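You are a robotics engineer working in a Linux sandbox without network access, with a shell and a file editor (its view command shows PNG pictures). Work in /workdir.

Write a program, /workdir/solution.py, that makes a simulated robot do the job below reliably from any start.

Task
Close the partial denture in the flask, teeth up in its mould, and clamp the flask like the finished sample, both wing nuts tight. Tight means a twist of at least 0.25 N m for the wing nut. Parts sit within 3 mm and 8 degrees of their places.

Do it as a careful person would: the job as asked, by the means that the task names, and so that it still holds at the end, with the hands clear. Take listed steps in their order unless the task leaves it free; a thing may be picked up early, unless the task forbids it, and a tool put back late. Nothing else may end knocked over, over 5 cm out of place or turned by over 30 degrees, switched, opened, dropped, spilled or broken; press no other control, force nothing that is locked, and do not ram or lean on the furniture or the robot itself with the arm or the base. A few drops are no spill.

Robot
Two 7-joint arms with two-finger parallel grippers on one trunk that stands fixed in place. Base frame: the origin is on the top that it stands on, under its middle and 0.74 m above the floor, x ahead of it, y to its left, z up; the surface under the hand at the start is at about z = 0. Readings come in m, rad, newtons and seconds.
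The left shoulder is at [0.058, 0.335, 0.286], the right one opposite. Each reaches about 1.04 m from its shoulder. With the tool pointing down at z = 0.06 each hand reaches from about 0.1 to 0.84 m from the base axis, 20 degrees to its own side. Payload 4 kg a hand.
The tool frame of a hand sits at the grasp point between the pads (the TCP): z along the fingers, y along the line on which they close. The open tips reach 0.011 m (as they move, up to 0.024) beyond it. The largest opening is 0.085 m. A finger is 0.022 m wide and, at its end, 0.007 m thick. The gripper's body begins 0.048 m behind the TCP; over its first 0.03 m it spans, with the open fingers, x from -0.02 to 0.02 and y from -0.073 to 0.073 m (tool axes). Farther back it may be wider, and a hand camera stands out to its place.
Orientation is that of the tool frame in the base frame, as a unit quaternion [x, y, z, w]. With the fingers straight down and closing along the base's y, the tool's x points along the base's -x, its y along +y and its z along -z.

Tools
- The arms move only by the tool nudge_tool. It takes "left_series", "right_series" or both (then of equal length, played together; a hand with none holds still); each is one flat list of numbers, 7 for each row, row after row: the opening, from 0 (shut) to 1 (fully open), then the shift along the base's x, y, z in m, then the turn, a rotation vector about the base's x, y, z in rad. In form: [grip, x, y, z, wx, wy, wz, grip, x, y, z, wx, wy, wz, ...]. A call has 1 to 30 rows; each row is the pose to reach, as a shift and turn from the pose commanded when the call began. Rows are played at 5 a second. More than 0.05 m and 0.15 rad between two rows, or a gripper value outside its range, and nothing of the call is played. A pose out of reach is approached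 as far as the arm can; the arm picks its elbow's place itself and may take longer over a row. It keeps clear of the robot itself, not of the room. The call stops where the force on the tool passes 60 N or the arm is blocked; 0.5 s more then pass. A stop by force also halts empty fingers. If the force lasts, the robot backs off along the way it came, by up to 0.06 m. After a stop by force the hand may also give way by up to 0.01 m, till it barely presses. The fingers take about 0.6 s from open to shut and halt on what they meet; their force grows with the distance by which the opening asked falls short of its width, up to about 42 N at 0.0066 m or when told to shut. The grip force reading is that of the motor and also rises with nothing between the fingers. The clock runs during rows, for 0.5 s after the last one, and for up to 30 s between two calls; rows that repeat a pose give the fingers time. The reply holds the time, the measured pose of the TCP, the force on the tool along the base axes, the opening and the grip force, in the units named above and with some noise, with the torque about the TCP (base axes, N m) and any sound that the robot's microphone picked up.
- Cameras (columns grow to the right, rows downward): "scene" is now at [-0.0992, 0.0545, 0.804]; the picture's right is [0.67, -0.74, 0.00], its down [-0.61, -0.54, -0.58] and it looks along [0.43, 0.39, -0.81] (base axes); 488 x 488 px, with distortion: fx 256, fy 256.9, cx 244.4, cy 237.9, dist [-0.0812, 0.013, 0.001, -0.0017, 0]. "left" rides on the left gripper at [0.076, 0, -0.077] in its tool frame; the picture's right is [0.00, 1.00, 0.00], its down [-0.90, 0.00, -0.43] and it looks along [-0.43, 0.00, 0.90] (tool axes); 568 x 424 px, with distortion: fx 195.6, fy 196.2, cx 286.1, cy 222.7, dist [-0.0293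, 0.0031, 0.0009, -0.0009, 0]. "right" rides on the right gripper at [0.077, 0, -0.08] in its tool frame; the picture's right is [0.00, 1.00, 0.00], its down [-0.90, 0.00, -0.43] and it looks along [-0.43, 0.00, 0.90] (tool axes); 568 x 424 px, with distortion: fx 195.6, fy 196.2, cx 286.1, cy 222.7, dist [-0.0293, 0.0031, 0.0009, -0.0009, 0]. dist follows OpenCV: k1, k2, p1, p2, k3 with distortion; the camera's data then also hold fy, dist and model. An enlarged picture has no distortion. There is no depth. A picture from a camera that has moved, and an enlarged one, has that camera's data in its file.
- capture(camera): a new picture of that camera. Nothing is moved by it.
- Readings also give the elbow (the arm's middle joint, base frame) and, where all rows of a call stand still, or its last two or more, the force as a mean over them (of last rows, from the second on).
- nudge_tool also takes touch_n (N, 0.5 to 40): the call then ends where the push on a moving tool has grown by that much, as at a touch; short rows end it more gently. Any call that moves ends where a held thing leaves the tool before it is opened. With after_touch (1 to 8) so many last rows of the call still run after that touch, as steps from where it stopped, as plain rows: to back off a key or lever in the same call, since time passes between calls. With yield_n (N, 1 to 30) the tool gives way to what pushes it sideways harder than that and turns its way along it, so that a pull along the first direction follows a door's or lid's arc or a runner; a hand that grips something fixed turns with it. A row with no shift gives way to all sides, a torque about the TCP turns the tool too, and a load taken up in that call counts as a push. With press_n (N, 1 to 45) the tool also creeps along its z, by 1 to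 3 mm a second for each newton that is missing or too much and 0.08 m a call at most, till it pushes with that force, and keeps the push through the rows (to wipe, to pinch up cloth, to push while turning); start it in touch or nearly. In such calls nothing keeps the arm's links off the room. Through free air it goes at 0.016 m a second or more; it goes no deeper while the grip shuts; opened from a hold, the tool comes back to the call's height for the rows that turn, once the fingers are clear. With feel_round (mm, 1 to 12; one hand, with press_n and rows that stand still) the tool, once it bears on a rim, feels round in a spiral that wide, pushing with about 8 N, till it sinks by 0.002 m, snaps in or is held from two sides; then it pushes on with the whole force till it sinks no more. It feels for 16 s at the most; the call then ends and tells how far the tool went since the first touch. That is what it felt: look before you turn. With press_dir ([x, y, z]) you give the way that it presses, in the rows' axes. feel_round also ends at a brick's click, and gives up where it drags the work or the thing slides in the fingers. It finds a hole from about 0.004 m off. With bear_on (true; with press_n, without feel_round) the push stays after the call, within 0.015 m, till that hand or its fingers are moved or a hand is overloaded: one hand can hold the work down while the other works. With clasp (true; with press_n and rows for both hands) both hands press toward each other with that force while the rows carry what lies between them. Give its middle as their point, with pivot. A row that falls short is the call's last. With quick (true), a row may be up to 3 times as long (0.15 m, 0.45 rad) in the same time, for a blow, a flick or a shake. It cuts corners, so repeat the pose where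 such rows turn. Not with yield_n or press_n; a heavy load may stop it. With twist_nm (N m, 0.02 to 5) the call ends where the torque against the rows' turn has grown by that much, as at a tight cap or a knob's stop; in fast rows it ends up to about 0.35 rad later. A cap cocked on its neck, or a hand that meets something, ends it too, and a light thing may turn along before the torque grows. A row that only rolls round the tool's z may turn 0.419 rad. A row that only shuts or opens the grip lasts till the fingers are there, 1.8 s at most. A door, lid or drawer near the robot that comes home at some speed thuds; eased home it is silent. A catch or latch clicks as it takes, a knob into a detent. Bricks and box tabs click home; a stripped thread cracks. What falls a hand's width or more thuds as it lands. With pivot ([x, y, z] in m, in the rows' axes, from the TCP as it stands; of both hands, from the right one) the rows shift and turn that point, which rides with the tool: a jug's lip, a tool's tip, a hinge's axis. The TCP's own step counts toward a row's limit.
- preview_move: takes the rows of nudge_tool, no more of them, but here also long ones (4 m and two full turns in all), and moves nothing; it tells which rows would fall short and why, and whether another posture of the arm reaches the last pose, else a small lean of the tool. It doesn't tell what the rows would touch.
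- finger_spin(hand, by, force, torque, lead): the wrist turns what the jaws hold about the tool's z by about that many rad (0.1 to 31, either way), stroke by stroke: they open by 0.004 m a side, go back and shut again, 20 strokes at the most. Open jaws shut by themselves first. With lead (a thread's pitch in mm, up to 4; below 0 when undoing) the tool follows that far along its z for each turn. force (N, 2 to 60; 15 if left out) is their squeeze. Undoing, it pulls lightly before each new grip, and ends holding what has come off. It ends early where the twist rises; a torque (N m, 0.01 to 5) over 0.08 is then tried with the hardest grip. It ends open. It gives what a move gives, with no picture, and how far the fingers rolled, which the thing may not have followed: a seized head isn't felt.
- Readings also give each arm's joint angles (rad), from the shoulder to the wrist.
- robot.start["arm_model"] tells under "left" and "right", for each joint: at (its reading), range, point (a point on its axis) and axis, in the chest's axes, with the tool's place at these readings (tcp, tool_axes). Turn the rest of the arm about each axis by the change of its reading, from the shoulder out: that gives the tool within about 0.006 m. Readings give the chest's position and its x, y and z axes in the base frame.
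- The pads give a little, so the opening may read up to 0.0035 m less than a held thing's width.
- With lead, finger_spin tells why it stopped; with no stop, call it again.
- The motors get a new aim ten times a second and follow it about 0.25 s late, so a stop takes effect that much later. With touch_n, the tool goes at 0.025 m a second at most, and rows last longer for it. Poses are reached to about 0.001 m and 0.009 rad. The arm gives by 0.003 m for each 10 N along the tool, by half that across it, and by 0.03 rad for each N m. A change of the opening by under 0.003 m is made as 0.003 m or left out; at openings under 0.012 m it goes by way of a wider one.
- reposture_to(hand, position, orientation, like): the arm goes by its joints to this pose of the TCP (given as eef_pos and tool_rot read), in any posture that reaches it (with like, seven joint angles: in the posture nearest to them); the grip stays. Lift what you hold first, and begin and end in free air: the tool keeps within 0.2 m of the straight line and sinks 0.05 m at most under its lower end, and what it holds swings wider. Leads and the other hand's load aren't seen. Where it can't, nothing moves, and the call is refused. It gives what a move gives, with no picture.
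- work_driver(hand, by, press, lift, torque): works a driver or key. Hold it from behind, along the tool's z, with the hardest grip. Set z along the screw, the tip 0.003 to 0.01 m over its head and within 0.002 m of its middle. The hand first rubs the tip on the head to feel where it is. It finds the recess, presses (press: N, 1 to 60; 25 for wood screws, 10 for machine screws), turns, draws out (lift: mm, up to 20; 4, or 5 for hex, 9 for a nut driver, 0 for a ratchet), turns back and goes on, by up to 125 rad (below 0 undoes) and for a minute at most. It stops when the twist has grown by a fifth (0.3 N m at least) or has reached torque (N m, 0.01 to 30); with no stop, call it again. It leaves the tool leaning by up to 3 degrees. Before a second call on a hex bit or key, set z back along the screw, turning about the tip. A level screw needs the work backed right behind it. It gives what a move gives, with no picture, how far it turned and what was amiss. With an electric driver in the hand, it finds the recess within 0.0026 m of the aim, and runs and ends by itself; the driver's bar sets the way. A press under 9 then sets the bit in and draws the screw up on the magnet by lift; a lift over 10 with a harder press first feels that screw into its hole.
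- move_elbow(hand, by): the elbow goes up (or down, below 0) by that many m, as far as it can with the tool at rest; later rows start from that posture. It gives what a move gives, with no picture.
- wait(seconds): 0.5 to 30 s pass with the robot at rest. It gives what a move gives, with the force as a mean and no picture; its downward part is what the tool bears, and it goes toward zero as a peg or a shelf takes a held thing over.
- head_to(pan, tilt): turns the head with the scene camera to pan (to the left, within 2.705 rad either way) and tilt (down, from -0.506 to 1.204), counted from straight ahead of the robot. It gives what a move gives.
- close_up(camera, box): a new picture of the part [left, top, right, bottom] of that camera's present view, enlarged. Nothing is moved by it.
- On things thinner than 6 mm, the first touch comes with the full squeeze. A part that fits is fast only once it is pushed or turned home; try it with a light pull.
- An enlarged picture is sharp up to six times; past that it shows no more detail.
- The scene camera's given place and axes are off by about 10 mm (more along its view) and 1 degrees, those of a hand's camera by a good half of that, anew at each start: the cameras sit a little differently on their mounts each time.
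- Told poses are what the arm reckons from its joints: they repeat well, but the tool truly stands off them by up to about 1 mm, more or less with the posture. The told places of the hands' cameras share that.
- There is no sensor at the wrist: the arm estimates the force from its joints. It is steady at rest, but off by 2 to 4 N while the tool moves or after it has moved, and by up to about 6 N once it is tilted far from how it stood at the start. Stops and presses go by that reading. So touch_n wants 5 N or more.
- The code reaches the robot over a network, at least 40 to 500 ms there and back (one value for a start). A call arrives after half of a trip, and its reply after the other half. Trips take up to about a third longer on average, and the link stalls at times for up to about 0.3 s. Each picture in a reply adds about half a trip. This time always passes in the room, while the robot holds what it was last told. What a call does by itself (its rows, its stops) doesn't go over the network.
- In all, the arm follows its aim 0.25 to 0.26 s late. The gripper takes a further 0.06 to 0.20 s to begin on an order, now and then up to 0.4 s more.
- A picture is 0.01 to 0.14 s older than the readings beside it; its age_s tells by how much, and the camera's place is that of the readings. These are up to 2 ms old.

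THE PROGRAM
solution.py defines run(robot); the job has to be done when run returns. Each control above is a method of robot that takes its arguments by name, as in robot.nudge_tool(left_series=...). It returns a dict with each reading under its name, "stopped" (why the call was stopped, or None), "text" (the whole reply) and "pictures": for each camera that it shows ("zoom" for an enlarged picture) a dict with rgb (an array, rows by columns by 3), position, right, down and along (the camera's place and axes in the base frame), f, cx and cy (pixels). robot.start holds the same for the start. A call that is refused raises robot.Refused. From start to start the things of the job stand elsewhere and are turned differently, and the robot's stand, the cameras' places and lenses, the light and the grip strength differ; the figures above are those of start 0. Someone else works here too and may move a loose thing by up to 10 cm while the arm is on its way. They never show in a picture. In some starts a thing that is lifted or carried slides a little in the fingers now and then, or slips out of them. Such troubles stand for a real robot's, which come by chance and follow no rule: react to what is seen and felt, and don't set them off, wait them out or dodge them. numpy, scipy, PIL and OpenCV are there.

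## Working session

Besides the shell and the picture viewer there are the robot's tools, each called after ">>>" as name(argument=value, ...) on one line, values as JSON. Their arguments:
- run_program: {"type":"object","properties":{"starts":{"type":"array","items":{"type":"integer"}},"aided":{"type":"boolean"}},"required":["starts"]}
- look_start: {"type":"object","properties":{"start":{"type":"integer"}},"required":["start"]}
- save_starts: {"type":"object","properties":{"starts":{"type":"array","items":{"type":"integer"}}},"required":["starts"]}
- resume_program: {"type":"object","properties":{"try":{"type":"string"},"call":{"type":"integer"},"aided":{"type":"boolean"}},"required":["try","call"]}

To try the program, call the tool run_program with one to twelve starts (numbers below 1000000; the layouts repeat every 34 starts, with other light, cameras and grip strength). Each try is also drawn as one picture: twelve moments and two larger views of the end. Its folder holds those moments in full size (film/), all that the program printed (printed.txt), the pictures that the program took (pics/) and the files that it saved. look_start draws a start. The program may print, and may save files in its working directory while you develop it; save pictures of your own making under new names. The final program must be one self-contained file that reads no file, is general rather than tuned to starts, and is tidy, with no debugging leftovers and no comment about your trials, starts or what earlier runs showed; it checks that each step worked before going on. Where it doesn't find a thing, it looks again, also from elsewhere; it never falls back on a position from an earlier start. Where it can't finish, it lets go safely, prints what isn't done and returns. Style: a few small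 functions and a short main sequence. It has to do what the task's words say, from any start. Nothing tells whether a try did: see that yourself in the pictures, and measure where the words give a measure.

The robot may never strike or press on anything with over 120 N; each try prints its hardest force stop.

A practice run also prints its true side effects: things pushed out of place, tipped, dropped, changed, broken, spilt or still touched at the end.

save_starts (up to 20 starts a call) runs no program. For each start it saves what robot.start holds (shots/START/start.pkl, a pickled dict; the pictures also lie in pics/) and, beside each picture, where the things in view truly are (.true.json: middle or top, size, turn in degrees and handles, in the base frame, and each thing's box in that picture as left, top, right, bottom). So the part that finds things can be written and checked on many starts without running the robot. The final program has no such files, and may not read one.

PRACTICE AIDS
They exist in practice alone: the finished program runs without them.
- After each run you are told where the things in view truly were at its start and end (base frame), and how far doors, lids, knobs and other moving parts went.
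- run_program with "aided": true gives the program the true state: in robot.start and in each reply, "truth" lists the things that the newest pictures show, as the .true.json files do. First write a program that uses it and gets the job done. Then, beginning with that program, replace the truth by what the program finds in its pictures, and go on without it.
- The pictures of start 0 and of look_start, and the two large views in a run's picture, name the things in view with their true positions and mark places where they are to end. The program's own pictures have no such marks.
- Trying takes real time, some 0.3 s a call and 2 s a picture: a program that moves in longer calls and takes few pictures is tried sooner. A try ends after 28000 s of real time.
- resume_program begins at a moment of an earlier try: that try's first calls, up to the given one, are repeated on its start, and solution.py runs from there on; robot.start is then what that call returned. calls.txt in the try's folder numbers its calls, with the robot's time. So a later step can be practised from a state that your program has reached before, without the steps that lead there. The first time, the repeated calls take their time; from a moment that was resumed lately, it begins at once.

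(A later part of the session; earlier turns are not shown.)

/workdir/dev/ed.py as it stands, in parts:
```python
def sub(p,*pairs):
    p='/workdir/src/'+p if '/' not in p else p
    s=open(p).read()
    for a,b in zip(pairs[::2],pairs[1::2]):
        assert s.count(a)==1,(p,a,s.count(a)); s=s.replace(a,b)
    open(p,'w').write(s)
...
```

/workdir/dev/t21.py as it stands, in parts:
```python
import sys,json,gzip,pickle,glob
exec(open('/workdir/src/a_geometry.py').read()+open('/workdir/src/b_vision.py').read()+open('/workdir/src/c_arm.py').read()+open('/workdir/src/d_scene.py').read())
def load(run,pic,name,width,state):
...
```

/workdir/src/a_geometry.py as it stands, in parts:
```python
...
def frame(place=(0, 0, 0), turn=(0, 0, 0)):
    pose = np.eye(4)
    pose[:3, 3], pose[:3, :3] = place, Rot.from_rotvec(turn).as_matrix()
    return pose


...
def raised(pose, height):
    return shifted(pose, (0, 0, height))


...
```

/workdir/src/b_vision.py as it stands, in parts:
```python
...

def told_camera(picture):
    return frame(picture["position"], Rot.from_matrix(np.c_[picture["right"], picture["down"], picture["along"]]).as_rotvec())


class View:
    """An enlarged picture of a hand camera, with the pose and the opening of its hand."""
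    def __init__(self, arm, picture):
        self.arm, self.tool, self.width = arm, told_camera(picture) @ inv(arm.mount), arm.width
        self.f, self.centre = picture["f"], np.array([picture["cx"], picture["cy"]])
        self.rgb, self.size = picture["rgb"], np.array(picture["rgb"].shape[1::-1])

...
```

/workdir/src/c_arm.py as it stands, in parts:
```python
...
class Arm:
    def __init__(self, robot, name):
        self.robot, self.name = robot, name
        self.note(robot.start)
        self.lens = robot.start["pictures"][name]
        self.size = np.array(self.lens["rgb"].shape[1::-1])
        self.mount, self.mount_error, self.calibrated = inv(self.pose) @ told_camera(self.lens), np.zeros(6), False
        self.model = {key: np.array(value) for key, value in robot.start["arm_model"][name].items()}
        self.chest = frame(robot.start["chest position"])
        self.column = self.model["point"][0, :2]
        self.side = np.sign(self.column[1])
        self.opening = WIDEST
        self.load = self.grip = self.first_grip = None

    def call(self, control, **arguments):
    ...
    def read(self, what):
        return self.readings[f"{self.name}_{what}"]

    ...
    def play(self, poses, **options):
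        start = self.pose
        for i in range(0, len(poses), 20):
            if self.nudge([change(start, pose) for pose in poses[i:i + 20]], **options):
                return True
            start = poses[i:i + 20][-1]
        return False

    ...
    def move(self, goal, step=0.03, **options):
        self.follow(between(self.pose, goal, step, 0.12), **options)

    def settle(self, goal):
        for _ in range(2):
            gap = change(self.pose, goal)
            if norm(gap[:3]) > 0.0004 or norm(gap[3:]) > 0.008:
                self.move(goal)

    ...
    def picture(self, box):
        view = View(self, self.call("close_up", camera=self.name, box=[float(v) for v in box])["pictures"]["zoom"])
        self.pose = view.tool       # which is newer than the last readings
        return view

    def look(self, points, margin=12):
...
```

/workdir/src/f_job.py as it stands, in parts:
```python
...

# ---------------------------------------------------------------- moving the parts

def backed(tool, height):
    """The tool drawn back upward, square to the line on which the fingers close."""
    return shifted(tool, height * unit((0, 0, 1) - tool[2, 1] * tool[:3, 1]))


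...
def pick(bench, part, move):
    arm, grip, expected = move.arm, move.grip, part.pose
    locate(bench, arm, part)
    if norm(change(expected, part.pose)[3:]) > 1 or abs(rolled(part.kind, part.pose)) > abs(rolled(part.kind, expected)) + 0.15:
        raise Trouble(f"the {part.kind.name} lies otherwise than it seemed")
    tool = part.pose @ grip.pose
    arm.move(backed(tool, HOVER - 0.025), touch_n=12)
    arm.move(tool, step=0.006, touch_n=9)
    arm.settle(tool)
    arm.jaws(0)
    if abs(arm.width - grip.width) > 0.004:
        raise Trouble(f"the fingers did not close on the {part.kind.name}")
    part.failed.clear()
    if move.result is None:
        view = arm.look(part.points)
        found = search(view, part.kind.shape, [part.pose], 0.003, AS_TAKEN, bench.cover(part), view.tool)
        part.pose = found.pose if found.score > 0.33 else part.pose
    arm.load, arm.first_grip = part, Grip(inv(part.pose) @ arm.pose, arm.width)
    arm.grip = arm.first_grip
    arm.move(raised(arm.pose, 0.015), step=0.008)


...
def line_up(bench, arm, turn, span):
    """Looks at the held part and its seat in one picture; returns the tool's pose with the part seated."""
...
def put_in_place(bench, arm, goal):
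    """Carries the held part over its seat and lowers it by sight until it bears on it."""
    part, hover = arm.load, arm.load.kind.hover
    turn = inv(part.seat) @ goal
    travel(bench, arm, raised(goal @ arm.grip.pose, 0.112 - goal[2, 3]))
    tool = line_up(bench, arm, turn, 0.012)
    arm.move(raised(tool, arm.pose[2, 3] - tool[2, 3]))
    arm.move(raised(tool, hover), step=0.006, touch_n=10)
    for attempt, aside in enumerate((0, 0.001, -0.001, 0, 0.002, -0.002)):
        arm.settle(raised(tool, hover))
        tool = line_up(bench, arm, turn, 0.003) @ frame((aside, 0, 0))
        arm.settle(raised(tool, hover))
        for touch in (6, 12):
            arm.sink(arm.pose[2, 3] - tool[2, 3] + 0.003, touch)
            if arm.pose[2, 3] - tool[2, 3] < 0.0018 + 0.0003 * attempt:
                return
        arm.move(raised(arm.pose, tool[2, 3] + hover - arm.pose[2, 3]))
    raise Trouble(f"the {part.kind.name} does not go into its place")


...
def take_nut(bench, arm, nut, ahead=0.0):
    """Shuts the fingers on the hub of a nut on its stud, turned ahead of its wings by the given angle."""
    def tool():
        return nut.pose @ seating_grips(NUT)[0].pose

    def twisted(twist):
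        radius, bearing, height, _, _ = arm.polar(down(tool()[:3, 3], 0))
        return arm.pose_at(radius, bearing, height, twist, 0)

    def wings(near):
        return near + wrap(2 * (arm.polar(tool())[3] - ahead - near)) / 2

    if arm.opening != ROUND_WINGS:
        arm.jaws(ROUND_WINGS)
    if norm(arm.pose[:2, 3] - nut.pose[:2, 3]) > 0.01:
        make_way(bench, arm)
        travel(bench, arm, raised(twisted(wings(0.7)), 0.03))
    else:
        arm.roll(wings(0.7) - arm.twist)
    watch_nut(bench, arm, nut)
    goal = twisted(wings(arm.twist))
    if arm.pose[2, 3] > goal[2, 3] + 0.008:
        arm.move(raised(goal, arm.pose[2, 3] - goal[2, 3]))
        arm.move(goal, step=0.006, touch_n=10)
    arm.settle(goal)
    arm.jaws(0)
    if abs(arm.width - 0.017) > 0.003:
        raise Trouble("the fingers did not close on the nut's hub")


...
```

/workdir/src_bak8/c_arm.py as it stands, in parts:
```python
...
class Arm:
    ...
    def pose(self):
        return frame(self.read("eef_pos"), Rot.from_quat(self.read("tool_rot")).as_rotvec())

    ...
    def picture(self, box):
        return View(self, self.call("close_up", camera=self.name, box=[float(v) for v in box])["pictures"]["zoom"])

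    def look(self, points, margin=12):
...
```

```bash
cd /workdir && sed -n 75,391p src/d_scene.py
```

```text
    """How far a nut that lies on its rim has rolled from having its wings level."""
    return np.arctan(pose[2, 0] / pose[2, 1]) if on_rim(kind, pose) else 0.0


def squared(kind, pose):
    """The nearest pose at which the part lies squarely on the table."""
    lying = attitude(kind.shape, pose) @ flat(0, 0, rolled(kind, pose))
    return levelled(pose @ inv(lying)) @ lying


@dataclass(eq=False)
class Part:
    kind: Kind
    base: "Part" = None         # the part that it goes onto
    offset: float = 0.0         # where along that part
    pose: np.ndarray = None
    seen: bool = False          # whether it is believed to be at that pose
    lead: float = 0.0           # how much better that pose has fitted than the one half a turn round
    former: list = field(default_factory=list)      # poses from which it had to be moved to another spot
    failed: list = field(default_factory=list)      # poses of the tool at which it could not be taken
    seated: bool = False
    slack: float = 12 * np.pi   # of a nut on its stud: the angle still to turn until it meets the bar
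    twists: list = field(default_factory=list)      # felt while it was tightened

    @property
    def points(self):
        return apply(self.pose, self.kind.shape.points)

    @property
    def mesh(self):
        return apply(self.pose, self.kind.shape.triangles)

    @property
    def seat(self):
        return self.base.pose @ frame((self.offset, 0, self.kind.seat))

    @property
    def near_seat(self):
        return bool(self.base) and upright(self.pose) and norm(change(self.seat, self.pose)[:2]) < 0.007

    @property
    def tight(self):
        return sum(self.twists[-2:]) > 2 * TIGHT or sum(self.twists[-5:]) > 5 * 0.75 * TIGHT

    @property
    def seats(self):
        turns = {NUT: (np.pi / 2, -np.pi / 2), DENTURE: (0,)}.get(self.kind, (0, np.pi))
        return [self.seat @ flat(0, 0, turn) for turn in turns]


# ---------------------------------------------------------------- the map of the table

CELL, CORNER, CELLS = 0.003, np.array([-0.6, -1.2]), (540, 800)
LEVELS = (0.005, 0.012, 0.02, 0.03, 0.045, 0.06, 0.08, 0.1, 0.12, 0.15, 0.17)
UNSEEN = 0.18       # the height taken for what no view looks past
TALL = 0.3          # and for whatever may stand beyond the table
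POSTS = (((0, 0), 1.0), ((0.06, 0.33), 0.35), ((0.06, -0.33), 0.35))


def cells(points):
    index = np.clip(np.round((points[..., :2] - CORNER) / CELL).astype(int), 0, np.array(CELLS) - 1)
    return index[..., 0], index[..., 1]


def grown(grid, by):
    size = 2 * round(by / CELL) + 1
    return cv2.dilate(grid, cv2.getStructuringElement(cv2.MORPH_ELLIPSE, (size, size)))


def painted(mesh, grid=None, corner=CORNER):
    """A grid that holds the height of these triangles over each cell."""
    grid = np.zeros(CELLS, np.float32) if grid is None else grid
    for triangle in mesh[np.argsort(mesh[:, :, 2].max(1))]:
        corners = np.round((triangle[:, 1::-1] - corner[::-1]) / CELL * 16).astype(np.int32)
        cv2.fillConvexPoly(grid, corners, float(triangle[:, 2].max()), shift=4)
    return grid


def tints(view):
    """Each pixel's blue over red, its green over both and its brightness, as logs; and whether it is smooth there."""
    red, green, blue = np.log(view.image + 4).transpose(2, 0, 1)
    return (np.dstack([blue - red, green - (red + blue) / 2, blue]),
            cv2.morphologyEx(blue, cv2.MORPH_GRADIENT, np.ones((3, 3))) < 0.1)


def table_blue(views):
    """The table is the bluest of the large plain things: how blue it is in one camera's views."""
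    plain = [tint[smooth & (np.abs(tint[..., 1]) < 0.1) & (tint[..., 2] > 4), 0][::20] for tint, smooth in map(tints, views)]
    return np.percentile(np.concatenate(plain), 80)


def bare_table(view, blue):
    """Which pixels show the bare table, and how warm its colour is."""
    tint, smooth = tints(view)
    bluish = (np.abs(tint[..., 0] - blue) < 0.18) & (np.abs(tint[..., 1]) < 0.1) & (tint[..., 2] > 4)
    if bluish.mean() < 0.02:
        return np.zeros(smooth.shape, np.uint8), -blue
    usual = np.median(tint[bluish], axis=0)
    off = cv2.GaussianBlur(tint, (0, 0), 1) - usual
    bare = smooth & (np.abs(off[..., 0]) < 0.14) & (np.abs(off[..., 1]) < 0.04) & (off[..., 2] > -0.6)
    _, patches = cv2.connectedComponents(cv2.morphologyEx(bare.astype(np.uint8), cv2.MORPH_OPEN, np.ones((7, 7))))
    bright = np.bincount(patches.ravel(), off[..., 2].ravel() + 0.3) > 0
    return (bright[patches] & (patches > 0)).astype(np.uint8), -usual[0]


def carve(views):
    """For each cell, the lowest height through which some view shows the bare table."""
    heights = np.full(CELLS, UNSEEN, np.float32)
    i, j = np.ogrid[:CELLS[0], :CELLS[1]]
    blues = {arm: table_blue([view for view in views if view.arm is arm]) for arm in {view.arm for view in views}}
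    for view in views:
        view.bare, view.warmth = bare_table(view, blues[view.arm])
        lens = np.array([[view.f, 0, view.centre[0]], [0, view.f, view.centre[1]], [0, 0, 1]]) @ inv(view.camera)[:3]
        for z in LEVELS:
            m = lens @ np.array([[0, CELL, CORNER[0]], [CELL, 0, CORNER[1]], [0, 0, z], [0, 0, 1]])
            free = cv2.warpPerspective(view.bare, m, CELLS[::-1], flags=cv2.INTER_NEAREST | cv2.WARP_INVERSE_MAP)
            heights[(free > 0) & (m[2, 0] * j + m[2, 1] * i + m[2, 2] > 0) & (heights > z)] = z
    return np.where(heights > LEVELS[0], heights, 0)


def post_gap(points):
    """How near these points come to the robot's mast and to the columns of its arms."""
    return min(np.where(points[..., 2] < top, norm(points[..., :2] - place, axis=-1), 1).min() for place, top in POSTS) - 0.046


def obstacles(heights, parts):
    """From the carved map: the table's top, and safe heights for all that is on it except these parts."""
    table = np.zeros(CELLS, np.uint8)
    cv2.fillConvexPoly(table, cv2.convexHull(cv2.findNonZero((heights == 0).astype(np.uint8))), 1)
    known = grown((painted(np.concatenate([part.mesh for part in parts])) > 0).astype(np.uint8), 0.015) > 0
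    posts = np.zeros(CELLS, np.uint8)
    posts[cells(np.array([place for place, _ in POSTS]))] = 1
    posts = grown(posts, 0.06) > 0
    result = np.minimum(0.7 * (CELL * cv2.distanceTransform(1 - table, cv2.DIST_L2, 5) - 0.05), UNSEEN).clip(0)
    count, labels = cv2.connectedComponents(((heights > 0) & (grown(1 - table, 0.021) == 0)).astype(np.uint8))
    for blob in (labels == label for label in range(1, count)):
        if blob.sum() > 12 and known[blob].mean() < 0.6:
            unknown = heights * (blob & ~known & ~posts)
            if not posts[blob].any():   # it may be wider at the top than at the foot
                unknown = grown((unknown > 0) * unknown.max(), 0.15 * unknown.max())
            result = np.maximum(result, unknown)
    return grown(1 - table, 0.03) == 0, result


# ---------------------------------------------------------------- finding the parts

@cache
def stencils(kind, rest):
    """For each heading, a filter that answers to the part's outline with bare table round it."""
    result = []
    for yaw in np.radians(np.arange(0, 180 if upright(rest.pose) else 360, 10)):
        mesh = apply(flat(0, 0, yaw) @ rest.pose, kind.shape.triangles)
        half = round(np.abs(mesh[..., :2]).max() / CELL) + 6
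        height = painted(mesh, np.zeros((2 * half + 1,) * 2, np.float32), np.full(2, -half * CELL))
        core, whole = height > 0.15 * height.max(), binary_fill_holes(height).astype(np.uint8)
        rim = grown(whole, 0.012) - grown(whole, 0.006)
        result.append((yaw, (core / core.sum() - rim / rim.sum()).astype(np.float32)))
    return result


def likely_places(occupied, wanted, kind, rest):
    """Where the map shows something with the outline of such a part, and how clearly."""
    yaws, filters = zip(*stencils(kind, rest))
    answers = np.array([cv2.filter2D(occupied, -1, f) for f in filters])
    best = answers.max(0) * wanted
    for _ in range(8):
        i, j = np.unravel_index(best.argmax(), CELLS)
        if best[i, j] > 0.4:
            yield flat(*(CORNER + CELL * np.array([i, j])), yaws[answers[:, i, j].argmax()]), best[i, j]
        cv2.circle(best, (int(j), int(i)), 8, 0, -1)


def clearness(view, place, radius):
    """How good a view is of this place: near, steep, and with bare table to be seen round it."""
    if not view.shows(view.pixels(place), 15):
        return 0
    pixels = view.pixels(np.c_[circle(radius) + place[:2], np.zeros(20)])
    bare = view.bare[tuple(pixels[view.shows(pixels)].round().astype(int).T[::-1])].sum() / 20
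    return bare ** 2 * view.camera[2, 3] / norm(view.camera[:3, 3] - place) ** 2


def warmth(view, kind, pose):
    a, b = 0.55 * kind.shape.points.max(0)[:2]
    height = 0.012 if kind.name == "clamp" else 0.7 * kind.shape.points[:, 2].max()
    middle = np.array([(x * a, y * b, height) for x, y in product(np.linspace(-1, 1, 7), repeat=2)])
    red, _, blue = np.log(sample(view.image, view.pixels(apply(pose, middle))[None])[0] + 4).T
    return np.mean(red - blue) - view.warmth


def examine(views, kind, rest, place):
    """Fits a part to the clearest views of a place; the score is for its edges and its colour."""
    radius = norm(kind.shape.points[:, :2], axis=1).max()
    clear = np.array([clearness(view, place[:3, 3], radius + 0.008) for view in views])
    views = [views[i] for i in np.argsort(-clear)[:2] if clear[i] >= 0.3 * clear.max()]
    flips = (0, np.pi) if kind.telltale or not upright(rest.pose) else (0,)
    starts = [place @ flat(0, 0, step * 0.0035 / radius + flip) @ rest.pose for step in range(-4, 5) for flip in flips]
    fits = [search(view, kind.shape, starts, 0.007, (0.01, 0.01, 0.0001, 0.0005, 0.0005, 0.2), keep=2) for view in views]
    off = 0 if rest.warmth is None else min(abs(warmth(v, kind, f.pose) - rest.warmth) for v, f in zip(views, fits))
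    return Fit(max(fits, key=lambda f: f.score).pose, np.mean([f.score for f in fits]) - 0.6 * max(0, off - 0.15))


def area(kind, pose):
    """The cells on and closely round a part."""
    grid = np.zeros(CELLS, np.uint8)
    i, j = cells(apply(pose, kind.shape.points))
    cv2.fillConvexPoly(grid, cv2.convexHull(np.c_[j, i].astype(np.int32)), 1)
    return grown(grid, 0.003) > 0


def identify(views, heights, missing, known):
    """Gives each missing part the place that fits it best among those that no other part has."""
    occupied, free = (heights > 0).astype(np.float32), np.ones(CELLS, bool)
    for part in known:
        free &= ~area(part.kind, part.pose)
    found = [(outline + f.score, kind, rest, f.pose)
             for kind in {part.kind for part in missing} for rest in kind.rests
             for place, outline in likely_places(occupied, free, kind, rest)
             for f in [examine(views, kind, rest, place)] if f.score > 0.4 and outline + f.score > 1.27]
    for _, kind, rest, pose in sorted(found, key=lambda entry: -entry[0]):
        part = next((part for part in missing if part.kind is kind and not part.seen), None)
        if part and free[area(kind, pose)].mean() > 0.7:
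            part.pose, part.seen, part.lead = levelled(pose @ inv(rest.pose)) @ rest.pose, True, 0.0
            free &= ~area(kind, pose)


# ---------------------------------------------------------------- finding a part that may lie anyhow

WAYS = 12       # the directions of edges that are told apart


def new_edges(view, known):
    """For each direction, how far (m) each pixel is from an edge that the known things do not explain."""
    doubled, strength = slopes(view.image)
    angle = np.arctan2(doubled[..., 1], doubled[..., 0]) / 2
    edges = cv2.Canny(*[(10 * np.sqrt(strength) * f(angle)).astype(np.int16) for f in (np.cos, np.sin)], 30, 55, L2gradient=True)
    meshes = [thing.mesh for thing in known]
    for i, thing in enumerate(known):
        shape, cover = thing.kind.shape, meshes[:i] + meshes[i + 1:]
        pose = fit(view, shape, thing.pose, (0.001, 0.001, 0.0002, 0.002, 0.002, 0.02), cover).pose
        for pixel in view.pixels(apply(pose, shape.points[visible_edges(view, shape, pose, cover, 5000)])):
            cv2.circle(edges, pixel.round().astype(int).tolist(), 2, 0, -1)
    return np.array([cv2.distanceTransform(((edges == 0) | (np.cos(2 * (angle - way)) < 0.85)).astype(np.uint8), cv2.DIST_L2, 3)
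                     for way in np.arange(WAYS) * np.pi / WAYS]) * view.camera[2, 3] / view.f


def nearness(view, shape, index, poses, reach):
    """For each of some poses that are much alike, how near the given edge points come to new edges."""
    points, pose = shape.points[index], poses[len(poses) // 2]
    _, normals = edge_normals(view, apply(pose, points), shape.tangents[index] @ pose[:3, :3].T)
    ways = np.round(np.arctan2(normals[:, 1], normals[:, 0]) * WAYS / np.pi).astype(int) % WAYS
    pixels = np.clip(view.pixels(points @ poses[:, :3, :3].transpose(0, 2, 1) + poses[:, None, :3, 3]) + 0.5, 0, view.size - 1)
    return 1 / (1 + (view.gaps[ways, pixels[..., 1].astype(int), pixels[..., 0].astype(int)] / reach) ** 2)


def best_pose(views, shape, poses, reach, indices):
    scores = np.hstack([nearness(view, shape, index, poses, reach) for view, index in zip(views, indices)]).mean(1)
    return Fit(poses[scores.argmax()], scores.max())


def some_edges(views, shape, pose, most):
    return [index[::len(index) // most + 1] for index in (facing_edges(view, shape, pose) for view in views)]


def landings(views, shape, places, support, dice):
    """For many attitudes, most of them near to square, the best place at which to lie on what is there."""
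    middle, points = shape.points.mean(0), shape.points[::len(shape.points) // 150]
    sides = np.array([(0, 0, 0), (2, 0, 0), (1, 0, 0), (-1, 0, 0), (0, 1, 0), (0, -1, 0)]) * np.pi / 2
    for side in dice.choice(sides, 1500, p=(0.3, 0.2, 0.17, 0.17, 0.08, 0.08)):
        tilt = dice.normal(size=3) * dice.choice((0, 0.12, 0.4), 3) * (1, 1, 0)
        turn = flat(0, 0, dice.uniform(0, 2 * np.pi)) @ frame(turn=tilt) @ frame(turn=side) @ frame(-middle)
        poses, body = np.tile(turn, (len(places), 1, 1)), apply(turn, points)
        poses[:, :3, 3] += np.c_[places, (support[cells(places[:, None] + body[:, :2])] - body[:, 2]).max(1)]
        yield best_pose(views, shape, poses, 0.003, some_edges(views, shape, poses[len(poses) // 2], 40))


def climb(views, shape, pose, reach, indices, dice):
    """The best of many poses near this one."""
    middle = shape.points.mean(0)
    radius = norm(shape.points - middle, axis=1).mean()
    for spread in reach * np.array([1.5, 1, 0.6, 0.4]):
        steps, noise = np.tile(np.eye(4), (120, 1, 1)), dice.normal(size=(119, 6)) * (dice.random((119, 6)) < 0.6) * spread
        steps[1:, :3, 3], steps[1:, :3, :3] = noise[:, :3], Rot.from_rotvec(noise[:, 3:] / radius).as_matrix()
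        found = best_pose(views, shape, pose @ frame(middle) @ steps @ frame(-middle), reach, indices)
        pose = found.pose
    return found


def distinct(shape, fits, count):
    """The best fits, no two of them alike."""
    kept, corners = [], shape.points[::len(shape.points) // 8]
    for found in sorted(fits, key=lambda f: -f.score):
        if len(kept) < count and all(np.abs(apply(found.pose, corners) - apply(f.pose, corners)).max() > 0.004 for f in kept):
            kept.append(found)
    return kept


def find_anyhow(views, shape, places, known):
    """The pose, at one of the places and on top of the known things, that explains most of the new edges."""
    dice, cover, middle = np.random.default_rng(0), [thing.mesh for thing in known], shape.points.mean(0)
    for view in views:
        view.gaps = new_edges(view, known)

    def settle(pose):
        for reach in (0.002, 0.0012, 0.0007):
            pose = climb(views, shape, pose, reach, [visible_edges(view, shape, pose, cover, 200) for view in views], dice).pose
        near = np.hstack([nearness(view, shape, visible_edges(view, shape, pose, cover, 5000), pose[None], 0.0007)[0]
                          for view in views])
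        new = (near - 0.25).sum() / sum(len(facing_edges(view, shape, frame(pose[:3, 3]))) for view in views)
        return Fit(pose, new + np.mean([fit(view, shape, pose, np.repeat((0.002, 0.03), 3), cover).score for view in views]))

    support = cv2.erode(painted(np.concatenate(cover)), np.ones((3, 3))) if cover else np.zeros(CELLS)
    fits = list(landings(views, shape, places, support, dice))
    for count, reach in ((200, 0.003), (60, 0.002)):
        fits = [climb(views, shape, f.pose, reach, some_edges(views, shape, f.pose, 80), dice) for f in distinct(shape, fits, count)]
    best = max((settle(f.pose) for f in distinct(shape, fits, 12)), key=lambda f: f.score)
    twins = [best.pose @ frame(middle, np.pi * axis) @ frame(-middle) for axis in np.eye(3)]
    return max([best, *map(settle, twins)], key=lambda f: f.score)
```

```bash
cd /workdir && cat > dev/e50.py <<'E'
exec(open('dev/ed.py').read())
sub('b_vision.py','''def told_camera(picture):
    return frame(picture["position"], Rot.from_matrix(np.c_[picture["right"], picture["down"], picture["along"]]).as_rotvec())


''','',
'told_camera(picture) @ inv(arm.mount), arm.width','arm.pose, arm.width')
sub('c_arm.py','''        self.mount, self.mount_error, self.calibrated = inv(self.pose) @ told_camera(self.lens), np.zeros(6), False
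''','''        axes = Rot.from_matrix(np.column_stack([self.lens[axis] for axis in ("right", "down", "along")]))
        self.mount = inv(self.pose) @ frame(self.lens["position"], axes.as_rotvec())
        self.mount_error, self.calibrated = np.zeros(6), False
''',
'''        view = View(self, self.call("close_up", camera=self.name, box=[float(v) for v in box])["pictures"]["zoom"])
        self.pose = view.tool       # which is newer than the last readings
        return view
''','''        return View(self, self.call("close_up", camera=self.name, box=[float(v) for v in box])["pictures"]["zoom"])
''')
sub('f_job.py','''    for attempt, aside in enumerate((0, 0.001, -0.001, 0, 0.002, -0.002)):
        arm.settle(raised(tool, hover))
        tool = line_up(bench, arm, turn, 0.003) @ frame((aside, 0, 0))
''','''    for attempt, aside in enumerate(ASIDES):
        arm.settle(raised(tool, hover))
        tool = line_up(bench, arm, turn, 0.003) @ frame((*aside, 0))
''',
'''        arm.move(raised(arm.pose, tool[2, 3] + hover - arm.pose[2, 3]))
''','''        arm.play([raised(arm.pose, tool[2, 3] + hover - arm.pose[2, 3])] * 2)
''',
'''# ---------------------------------------------------------------- moving the parts

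''','''# ---------------------------------------------------------------- moving the parts

ASIDES = 0.001 * np.array([(0, 0), (1, 0), (-1, 0), (0, 1), (0, -1), (2, 0), (-2, 0)])     # tried in turn at a seat


''',
'''    if norm(arm.pose[:2, 3] - nut.pose[:2, 3]) > 0.01:
''','''    if norm(arm.pose[:2, 3] - nut.pose[:2, 3]) > 0.01 or norm(arm.pose[:2, 2]) > 0.02:
''')
E
python dev/e50.py; cat dev/ed.py; grep -n "told_camera" -r src dev/*.py | head; grep -n "MOVE\|PRINT\|LOST\|preview" runs/040_start54/log.txt | head -40 | cut -c1-230; grep -n "MOVE\|PRINT\|LOST\|preview\|  at " runs/040_start23/log.txt | tail -60 | cut -c1-250
```

```text
def sub(p,*pairs):
    p='/workdir/src/'+p if '/' not in p else p
    s=open(p).read()
    for a,b in zip(pairs[::2],pairs[1::2]):
        assert s.count(a)==1,(p,a,s.count(a)); s=s.replace(a,b)
    open(p,'w').write(s)
def fn(p,name,new):
    """replace a top-level def/class (or method, if new is indented) by name"""
    import re
    p='/workdir/src/'+p if '/' not in p else p
    s=open(p).read(); ind=re.match(' *',new.lstrip('\n')).group() if new.strip() else ''
    m=re.search(r'^(?:%s@.*\n)*%s(?:def|class) %s\b.*\n(?:(?:%s .*)?\n)*'%(ind,ind,name,ind),s,re.M); assert m,name
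    tail=m.group()[len(m.group().rstrip('\n')):]
    open(p,'w').write(s[:m.start()]+(new.strip('\n')+tail if new.strip() else '')+s[m.end():])
dev/e50.py:2:sub('b_vision.py','''def told_camera(picture):
dev/e50.py:7:'told_camera(picture) @ inv(arm.mount), arm.width','arm.pose, arm.width')
dev/e50.py:8:sub('c_arm.py','''        self.mount, self.mount_error, self.calibrated = inv(self.pose) @ told_camera(self.lens), np.zeros(6), False
28: 138.3 MOVE clamp left relay w8 r0.51 tw103 lean-20 -> r0.47 tw-94 [289.7 -164.2 0.0 | -80.0 0.0 0.0] (real 248s, previews 15)
32: 167.4 LOST
34: 167.4 PRINT Trouble: the clamp slipped out of the fingers
41: 201.5 MOVE clamp left relay w8 r0.51 tw40 lean-40 -> r0.55 tw-18 [390.8 382.8 0.0 | 80.0 0.0 0.0] (real 325s, previews 23)
50: 257.4     preview: right hand would fall short: row 14, 15 (row 14: the arm would meet the other arm; short by 0.102 m and 0.0 rad; another posture of the arm reaches the last pose)
51: 257.4     preview: right hand would fall short: row 14, 15 (row 14: the arm would meet the other arm; short by 0.055 m and 0.07 rad; another posture of the arm reaches the last pose)
52: 257.4     preview: right hand would fall short: row 14, 15 (row 14: the arm would meet the other arm; short by 0.102 m and 0.0 rad; another posture of the arm reaches the last pose)
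53: 257.4     preview: right hand would fall short: row 18 (row 18: the arm would meet the robot's body; short by 0.037 m and 0.07 rad; another posture of the arm reaches the last pose)
54: 257.4 MOVE lower flask half right relay w78 r0.54 tw67 lean-0 -> r0.58 tw7 [323.3 186.2 0.0 | -20.0 0.0 0.0] (real 361s, previews 32)
55: 257.4     preview: right hand would fall short: row 14, 15 (row 14: the arm would meet the other arm; short by 0.055 m and 0.0 rad; another posture of the arm reaches the last pose)
56: 257.4     preview: right hand would fall short: row 14, 15 (row 14: the arm would meet the other arm; short by 0.026 m and 0.052 rad; another posture of the arm reaches the last pose)
57: 257.4     preview: right hand would fall short: row 14, 15 (row 14: the arm would meet the other arm; short by 0.055 m and 0.0 rad; another posture of the arm reaches the last pose)
58: 257.4     preview: right hand would fall short: row 15 (row 15: the arm would meet the other arm; short by 0.066 m and 0.244 rad; another posture of the arm reaches the last pose)
59: 257.4     preview: right hand would fall short: row 15 (row 15: the arm would meet the other arm; short by 0.078 m and 0.14 rad; another posture of the arm reaches the last pose)
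61: 275.1 PRINT Trouble: the right hand was held up on its way
64: 277.6 MOVE lower flask half right relay w78 r0.50 tw-102 lean-20 -> r0.58 tw35 [390.0 39.0 0.0 | 180.0 0.0 0.0] (real 378s, previews 40)
73: 322.1 MOVE lower flask half left seat w56 r0.44 tw41 lean-0 -> r0.34 tw71 [391.9 383.9 11.8 | -99.9 -0.0 0.1] (real 412s, previews 45)
91: 366.1 MOVE denture left seat w10 r0.27 tw-7 lean-0 -> r0.33 tw-108 [390.0 382.9 30.1 | -100.0 0.0 0.0] (real 457s, previews 49)
109: 408.1 MOVE flask ring left seat w56 r0.50 tw6 lean-0 -> r0.34 tw71 [391.6 382.6 33.8 | -100.0 0.0 0.0] (real 496s, previews 53)
125: 452.0 MOVE flask lid left seat w56 r0.36 tw68 lean-0 -> r0.33 tw71 [389.7 383.6 51.8 | 79.8 0.0 0.0] (real 542s, previews 57)
140: 490.2 MOVE pressure bar left seat w22 r0.36 tw-61 lean-0 -> r0.33 tw71 [390.2 383.1 66.8 | -100.2 -0.0 0.1] (real 582s, previews 61)
157: 540.9     preview: right hand would fall short: row 14, 15 (row 14: joint 1, 7 at its end (1 is at the shoulder); short by 0.012 m and 0.017 rad; another posture of the arm reaches the last pose)
158: 540.9     preview: right hand would fall short: row 20, 21, 22, 23, 24, 25, 26, 27, 28, 29, 30 (row 20: joint 6, 7 at its end (1 is at the shoulder); short by 0.048 m and 0.105 rad; another posture of the arm reaches the last
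159: 540.9     preview: right hand would fall short: row 19, 20, 21, 22, 23, 24, 25, 26, 27, 28, 29, 30 (row 19: joint 6, 7 at its end (1 is at the shoulder); short by 0.07 m and 0.489 rad; another posture of the arm reaches the l
160: 540.9     preview: right hand would fall short: row 26, 27, 28, 29, 30 (row 26: joint 6, 7 at its end (1 is at the shoulder); short by 0.089 m and 0.559 rad; another posture of the arm reaches the last pose)
161: 540.9     preview: right hand would fall short: row 20, 21, 22, 23, 24, 25, 26, 27, 28, 29, 30 (row 20: joint 6, 7 at its end (1 is at the shoulder); short by 0.071 m and 0.506 rad; another posture of the arm reaches the last
162: 540.9     preview: right hand would fall short: row 20, 21, 22, 23, 24, 25, 26, 27, 28, 29, 30 (row 20: joint 6, 7 at its end (1 is at the shoulder); short by 0.032 m and 0.035 rad; another posture of the arm reaches the last
163: 540.9     preview: right hand would fall short: row 19, 20, 21, 22, 23, 24, 25, 26, 27, 28, 29, 30 (row 19: joint 6, 7 at its end (1 is at the shoulder); short by 0.008 m and 0.035 rad; another posture of the arm reaches the 
164: 540.9     preview: right hand would fall short: row 19, 20, 21, 22, 23, 24, 25, 26, 27, 28, 29, 30 (row 19: joint 6, 7 at its end (1 is at the shoulder); short by 0.127 m and 0.105 rad; another posture of the arm reaches the 
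165: 540.9     preview: right hand would fall short: row 20, 21, 22, 23, 24, 25, 26, 27, 28, 29, 30 (row 20: joint 6, 7 at its end (1 is at the shoulder); short by 0.015 m and 0.017 rad; another posture of the arm reaches the last
166: 540.9     preview: right hand would fall short: row 19, 20, 21, 22, 30 (row 19: joint 6, 7 at its end (1 is at the shoulder); short by 0.068 m and 0.436 rad; another posture of the arm reaches the last pose)
167: 540.9     preview: right hand would fall short: row 27, 28, 29, 30 (row 27: joint 6, 7 at its end (1 is at the shoulder); short by 0.056 m and 0.384 rad; another posture of the arm reaches the last pose)
168: 540.9     preview: right hand would fall short: row 19, 20, 21, 22, 23, 24, 25, 26, 27, 28, 29, 30 (row 19: joint 6, 7 at its end (1 is at the shoulder); short by 0.008 m and 0.035 rad; another posture of the arm reaches the 
169: 540.9     preview: right hand would fall short: row 21, 22, 23, 24, 25, 26, 27, 28, 29, 30 (row 21: joint 6, 7 at its end (1 is at the shoulder); short by 0.084 m and 0.157 rad; another posture of the arm reaches the last pos
170: 540.9     preview: right hand would fall short: row 19, 20, 21, 22, 23, 24, 25, 26, 27, 28, 29, 30 (row 19: joint 6, 7 at its end (1 is at the shoulder); short by 0.008 m and 0.035 rad; another posture of the arm reaches the 
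171: 540.9     preview: right hand would fall short: row 19, 20, 21, 22, 23, 24, 25, 26, 27, 28, 29, 30 (row 19: joint 6, 7 at its end (1 is at the shoulder); short by 0.107 m and 0.07 rad; another posture of the arm reaches the l
172: 540.9     preview: right hand would fall short: row 20, 21, 22, 23, 24, 25, 26, 27, 28, 29, 30 (row 20: joint 6, 7 at its end (1 is at the shoulder); short by 0.064 m and 0.105 rad; another posture of the arm reaches the last
173: 540.9     preview: right hand would fall short: row 19, 20, 21 (row 19: joint 6, 7 at its end (1 is at the shoulder); short by 0.127 m and 0.768 rad; another posture of the arm reaches the last pose)
174: 540.9     preview: right hand would fall short: row 26, 27, 28, 29, 30 (row 26: joint 6, 7 at its end (1 is at the shoulder); short by 0.048 m and 0.262 rad; another posture of the arm reaches the last pose)
175: 540.9     preview: right hand would fall short: row 19, 20, 21, 22, 23, 24, 25, 26, 27, 28, 29, 30 (row 19: joint 6, 7 at its end (1 is at the shoulder); short by 0.008 m and 0.035 rad; another posture of the arm reaches the 
315: 645.4     preview: right hand would fall short: row 11, 12, 13, 14, 15 (row 11: joint 6 at its end (1 is at the shoulder); short by 0.077 m and 0.349 rad; another posture of the arm reaches the last pose)
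316: 645.4     preview: left hand would fall short: row 13, 14, 15 (row 13: the arm would meet the other arm; short by 0.062 m and 1.484 rad; another posture of the arm reaches the last pose)
317: 645.4     preview: left hand would fall short: row 13, 14, 15 (row 13: the arm would meet the robot's body; short by 0.071 m and 1.693 rad; another posture of the arm reaches the last pose)
318: 645.4     preview: left hand would fall short: row 13, 14, 15 (row 13: the arm would meet the robot's body; short by 0.054 m and 0.733 rad; another posture of the arm reaches the last pose)
319: 645.4     preview: left hand would fall short: row 13, 14, 15 (row 13: the arm would meet the robot's body; short by 0.04 m and 0.75 rad; another posture of the arm reaches the last pose)
320: 645.4 PRINT Trouble: no way was found to move the denture
327: 663.1     preview: right hand would fall short: row 10, 11, 12, 13, 14, 15 (row 10: the arm would meet the other arm; short by 0.066 m and 0.192 rad; another posture of the arm reaches the last pose)
328: 663.1     preview: right hand would fall short: row 11, 12, 13, 14, 15 (row 11: the arm would meet the other arm; short by 0.148 m and 0.436 rad; another posture of the arm reaches the last pose)
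330: 664.8     preview: right hand would fall short: row 10, 11, 12, 13, 14, 15 (row 10: the arm would meet the other arm; short by 0.066 m and 0.192 rad; another posture of the arm reaches the last pose)
334: 678.2   at left [374.2 -57.2 330.0 | -140.7 -0.1 180.0] [ 40.  28. -19.  68.   8.  86.  83.] elbow 0.66
335: 690.2   at left [266.8 611.5 330.8 | 143.7 0.0 -179.9] [ -6.   7.  55.  97.  -6.  79. -82.] elbow 0.7
336: 697.1   at right [-406.8 -509.1 329.5 | -69.4 0.2 -180.0] [-135.   29.   42.   69.  -19.   88.  105.] elbow 0.65
337: 701.3   at right [-165.8 -777.2 330.1 | -26.8 0.1 180.0] [-100.   28.   29.   69.  -13.   87.  100.] elbow 0.66
338: 705.6   at right [190.5 -813.5 330.1 | 15.1 0.1 -180.0] [-66.  27.  16.  68.  -7.  86.  96.] elbow 0.66
339: 709.8   at right [481.1 -602.8 329.2 | 56.9 -0.1 -179.9] [-33.  27.   0.  68.  -0.  86.  90.] elbow 0.66
340: 714.1   at right [555.0 -251.9 330.1 | 98.9 -0.2 179.9] [  1.  27. -13.  67.   6.  86.  86.] elbow 0.66
341: 718.4   at right [375.5 58.8 329.9 | 141.0 -0.1 179.8] [ 36.  29. -27.  67.  13.  87.  81.] elbow 0.66
344: 733.3   at right [266.0 -613.4 329.9 | -144.3 0.3 180.0] [-17.   6.  43.  97.  -5.  78. -84.] elbow 0.7
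351: 741.0     preview: right hand would fall short: row 10, 11, 12, 13, 14, 15 (row 10: the arm would meet the other arm; short by 0.068 m and 0.192 rad; another posture of the arm reaches the last pose)
352: 741.0     preview: right hand would fall short: row 11, 12, 13, 14, 15 (row 11: the arm would meet the other arm; short by 0.15 m and 0.436 rad; another posture of the arm reaches the last pose)
354: 742.6     preview: right hand would fall short: row 10, 11, 12, 13, 14, 15 (row 10: the arm would meet the other arm; short by 0.068 m and 0.192 rad; another posture of the arm reaches the last pose)
357: 744.1     preview: right hand would fall short: row 11, 12, 13, 14, 15 (row 11: joint 6 at its end (1 is at the shoulder); short by 0.072 m and 0.332 rad; another posture of the arm reaches the last pose)
358: 744.1     preview: left hand would fall short: row 13, 14, 15 (row 13: the arm would meet the robot's body; short by 0.074 m and 1.78 rad; another posture of the arm reaches the last pose)
359: 744.1     preview: left hand would fall short: row 13, 14, 15 (row 13: the arm would meet the other arm; short by 0.072 m and 1.833 rad; another posture of the arm reaches the last pose)
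360: 744.1     preview: left hand would fall short: row 13, 14, 15 (row 13: the arm would meet the robot's body; short by 0.057 m and 0.873 rad; another posture of the arm reaches the last pose)
361: 744.1     preview: left hand would fall short: row 13, 14, 15 (row 13: the arm would meet the robot's body; short by 0.059 m and 1.047 rad; another posture of the arm reaches the last pose)
362: 744.1     preview: right hand would fall short: row 11, 12, 13, 14, 15 (row 11: joint 6 at its end (1 is at the shoulder); short by 0.072 m and 0.332 rad; another posture of the arm reaches the last pose)
363: 744.1     preview: left hand would fall short: row 13, 14, 15 (row 13: the arm would meet the robot's body; short by 0.074 m and 1.78 rad; another posture of the arm reaches the last pose)
364: 744.1     preview: left hand would fall short: row 13, 14, 15 (row 13: the arm would meet the other arm; short by 0.072 m and 1.833 rad; another posture of the arm reaches the last pose)
365: 744.1     preview: left hand would fall short: row 13, 14, 15 (row 13: the arm would meet the robot's body; short by 0.057 m and 0.873 rad; another posture of the arm reaches the last pose)
366: 744.1     preview: left hand would fall short: row 13, 14, 15 (row 13: the arm would meet the robot's body; short by 0.059 m and 1.047 rad; another posture of the arm reaches the last pose)
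367: 744.1 PRINT Trouble: no way was found to move the denture
374: 760.5     preview: right hand would fall short: row 10, 11, 12, 13, 14, 15 (row 10: the arm would meet the other arm; short by 0.068 m and 0.192 rad; another posture of the arm reaches the last pose)
375: 760.5     preview: right hand would fall short: row 11, 12, 13, 14, 15 (row 11: the arm would meet the other arm; short by 0.15 m and 0.436 rad; another posture of the arm reaches the last pose)
377: 762.1     preview: right hand would fall short: row 10, 11, 12, 13, 14, 15 (row 10: the arm would meet the other arm; short by 0.068 m and 0.192 rad; another posture of the arm reaches the last pose)
381: 775.5   at left [373.6 -58.0 329.5 | -140.7 0.1 179.8] [ 41.  28. -18.  68.   8.  86.  83.] elbow 0.66
382: 787.6   at left [266.7 612.2 330.4 | 143.7 -0.2 -179.8] [ -6.   7.  54.  97.  -6.  79. -82.] elbow 0.7
383: 798.3   at right [374.4 58.2 330.2 | 141.1 -0.2 -179.6] [ 35.  29. -28.  67.  13.  87.  81.] elbow 0.66
384: 802.5   at right [554.6 -251.9 329.5 | 99.1 -0.1 179.9] [  2.  27. -12.  68.   6.  86.  86.] elbow 0.66
385: 806.8   at right [479.2 -601.8 329.9 | 56.9 0.0 180.0] [-32.  26.   1.  68.  -1.  86.  90.] elbow 0.66
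386: 811.0   at right [191.0 -812.8 330.0 | 15.2 0.3 -180.0] [-66.  26.  15.  68.  -6.  86.  95.] elbow 0.66
387: 815.3   at right [-166.0 -776.2 329.7 | -27.0 0.0 -179.9] [-100.   28.   30.   69.  -14.   87.  101.] elbow 0.66
388: 819.6   at right [-404.8 -510.5 330.0 | -68.9 0.1 179.9] [-135.   29.   42.   70.  -19.   88.  105.] elbow 0.65
391: 831.4   at right [265.5 -614.4 330.2 | -144.1 -0.0 179.6] [-14.   7.  47.  97.  -5.  79. -83.] elbow 0.7
398: 839.2     preview: right hand would fall short: row 10, 11, 12, 13, 14, 15 (row 10: the arm would meet the other arm; short by 0.07 m and 0.192 rad; another posture of the arm reaches the last pose)
399: 839.2     preview: right hand would fall short: row 11, 12, 13, 14, 15 (row 11: the arm would meet the other arm; short by 0.151 m and 0.436 rad; another posture of the arm reaches the last pose)
401: 840.7     preview: right hand would fall short: row 10, 11, 12, 13, 14, 15 (row 10: the arm would meet the other arm; short by 0.07 m and 0.192 rad; another posture of the arm reaches the last pose)
404: 842.2     preview: right hand would fall short: row 11, 12, 13, 14, 15 (row 11: joint 6 at its end (1 is at the shoulder); short by 0.089 m and 0.419 rad; another posture of the arm reaches the last pose)
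405: 842.2     preview: left hand would fall short: row 13, 14, 15 (row 13: the arm would meet the robot's body; short by 0.076 m and 1.833 rad; another posture of the arm reaches the last pose)
406: 842.2     preview: left hand would fall short: row 13, 14, 15 (row 13: the arm would meet the other arm; short by 0.074 m and 1.798 rad; another posture of the arm reaches the last pose)
407: 842.2     preview: left hand would fall short: row 13, 14, 15 (row 13: the arm would meet the robot's body; short by 0.06 m and 0.785 rad; another posture of the arm reaches the last pose)
408: 842.2     preview: left hand would fall short: row 13, 14, 15 (row 13: the arm would meet the robot's body; short by 0.044 m and 0.785 rad; another posture of the arm reaches the last pose)
409: 842.2     preview: right hand would fall short: row 11, 12, 13, 14, 15 (row 11: joint 6 at its end (1 is at the shoulder); short by 0.089 m and 0.419 rad; another posture of the arm reaches the last pose)
410: 842.2     preview: left hand would fall short: row 13, 14, 15 (row 13: the arm would meet the robot's body; short by 0.076 m and 1.833 rad; another posture of the arm reaches the last pose)
411: 842.2     preview: left hand would fall short: row 13, 14, 15 (row 13: the arm would meet the other arm; short by 0.074 m and 1.798 rad; another posture of the arm reaches the last pose)
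412: 842.2     preview: left hand would fall short: row 13, 14, 15 (row 13: the arm would meet the robot's body; short by 0.06 m and 0.785 rad; another posture of the arm reaches the last pose)
413: 842.2     preview: left hand would fall short: row 13, 14, 15 (row 13: the arm would meet the robot's body; short by 0.044 m and 0.785 rad; another posture of the arm reaches the last pose)
414: 842.2 PRINT Trouble: no way was found to move the denture
415: 842.2 PRINT Stopped, as no way was found to move the denture. Not done: the denture is not in its place; the flask ring is not in its place; the flask lid is not in its place; the pressure bar is not in its place; the wing nut is not in its plac
416: 842.2 END real 1216 calls 849 previews 227
```

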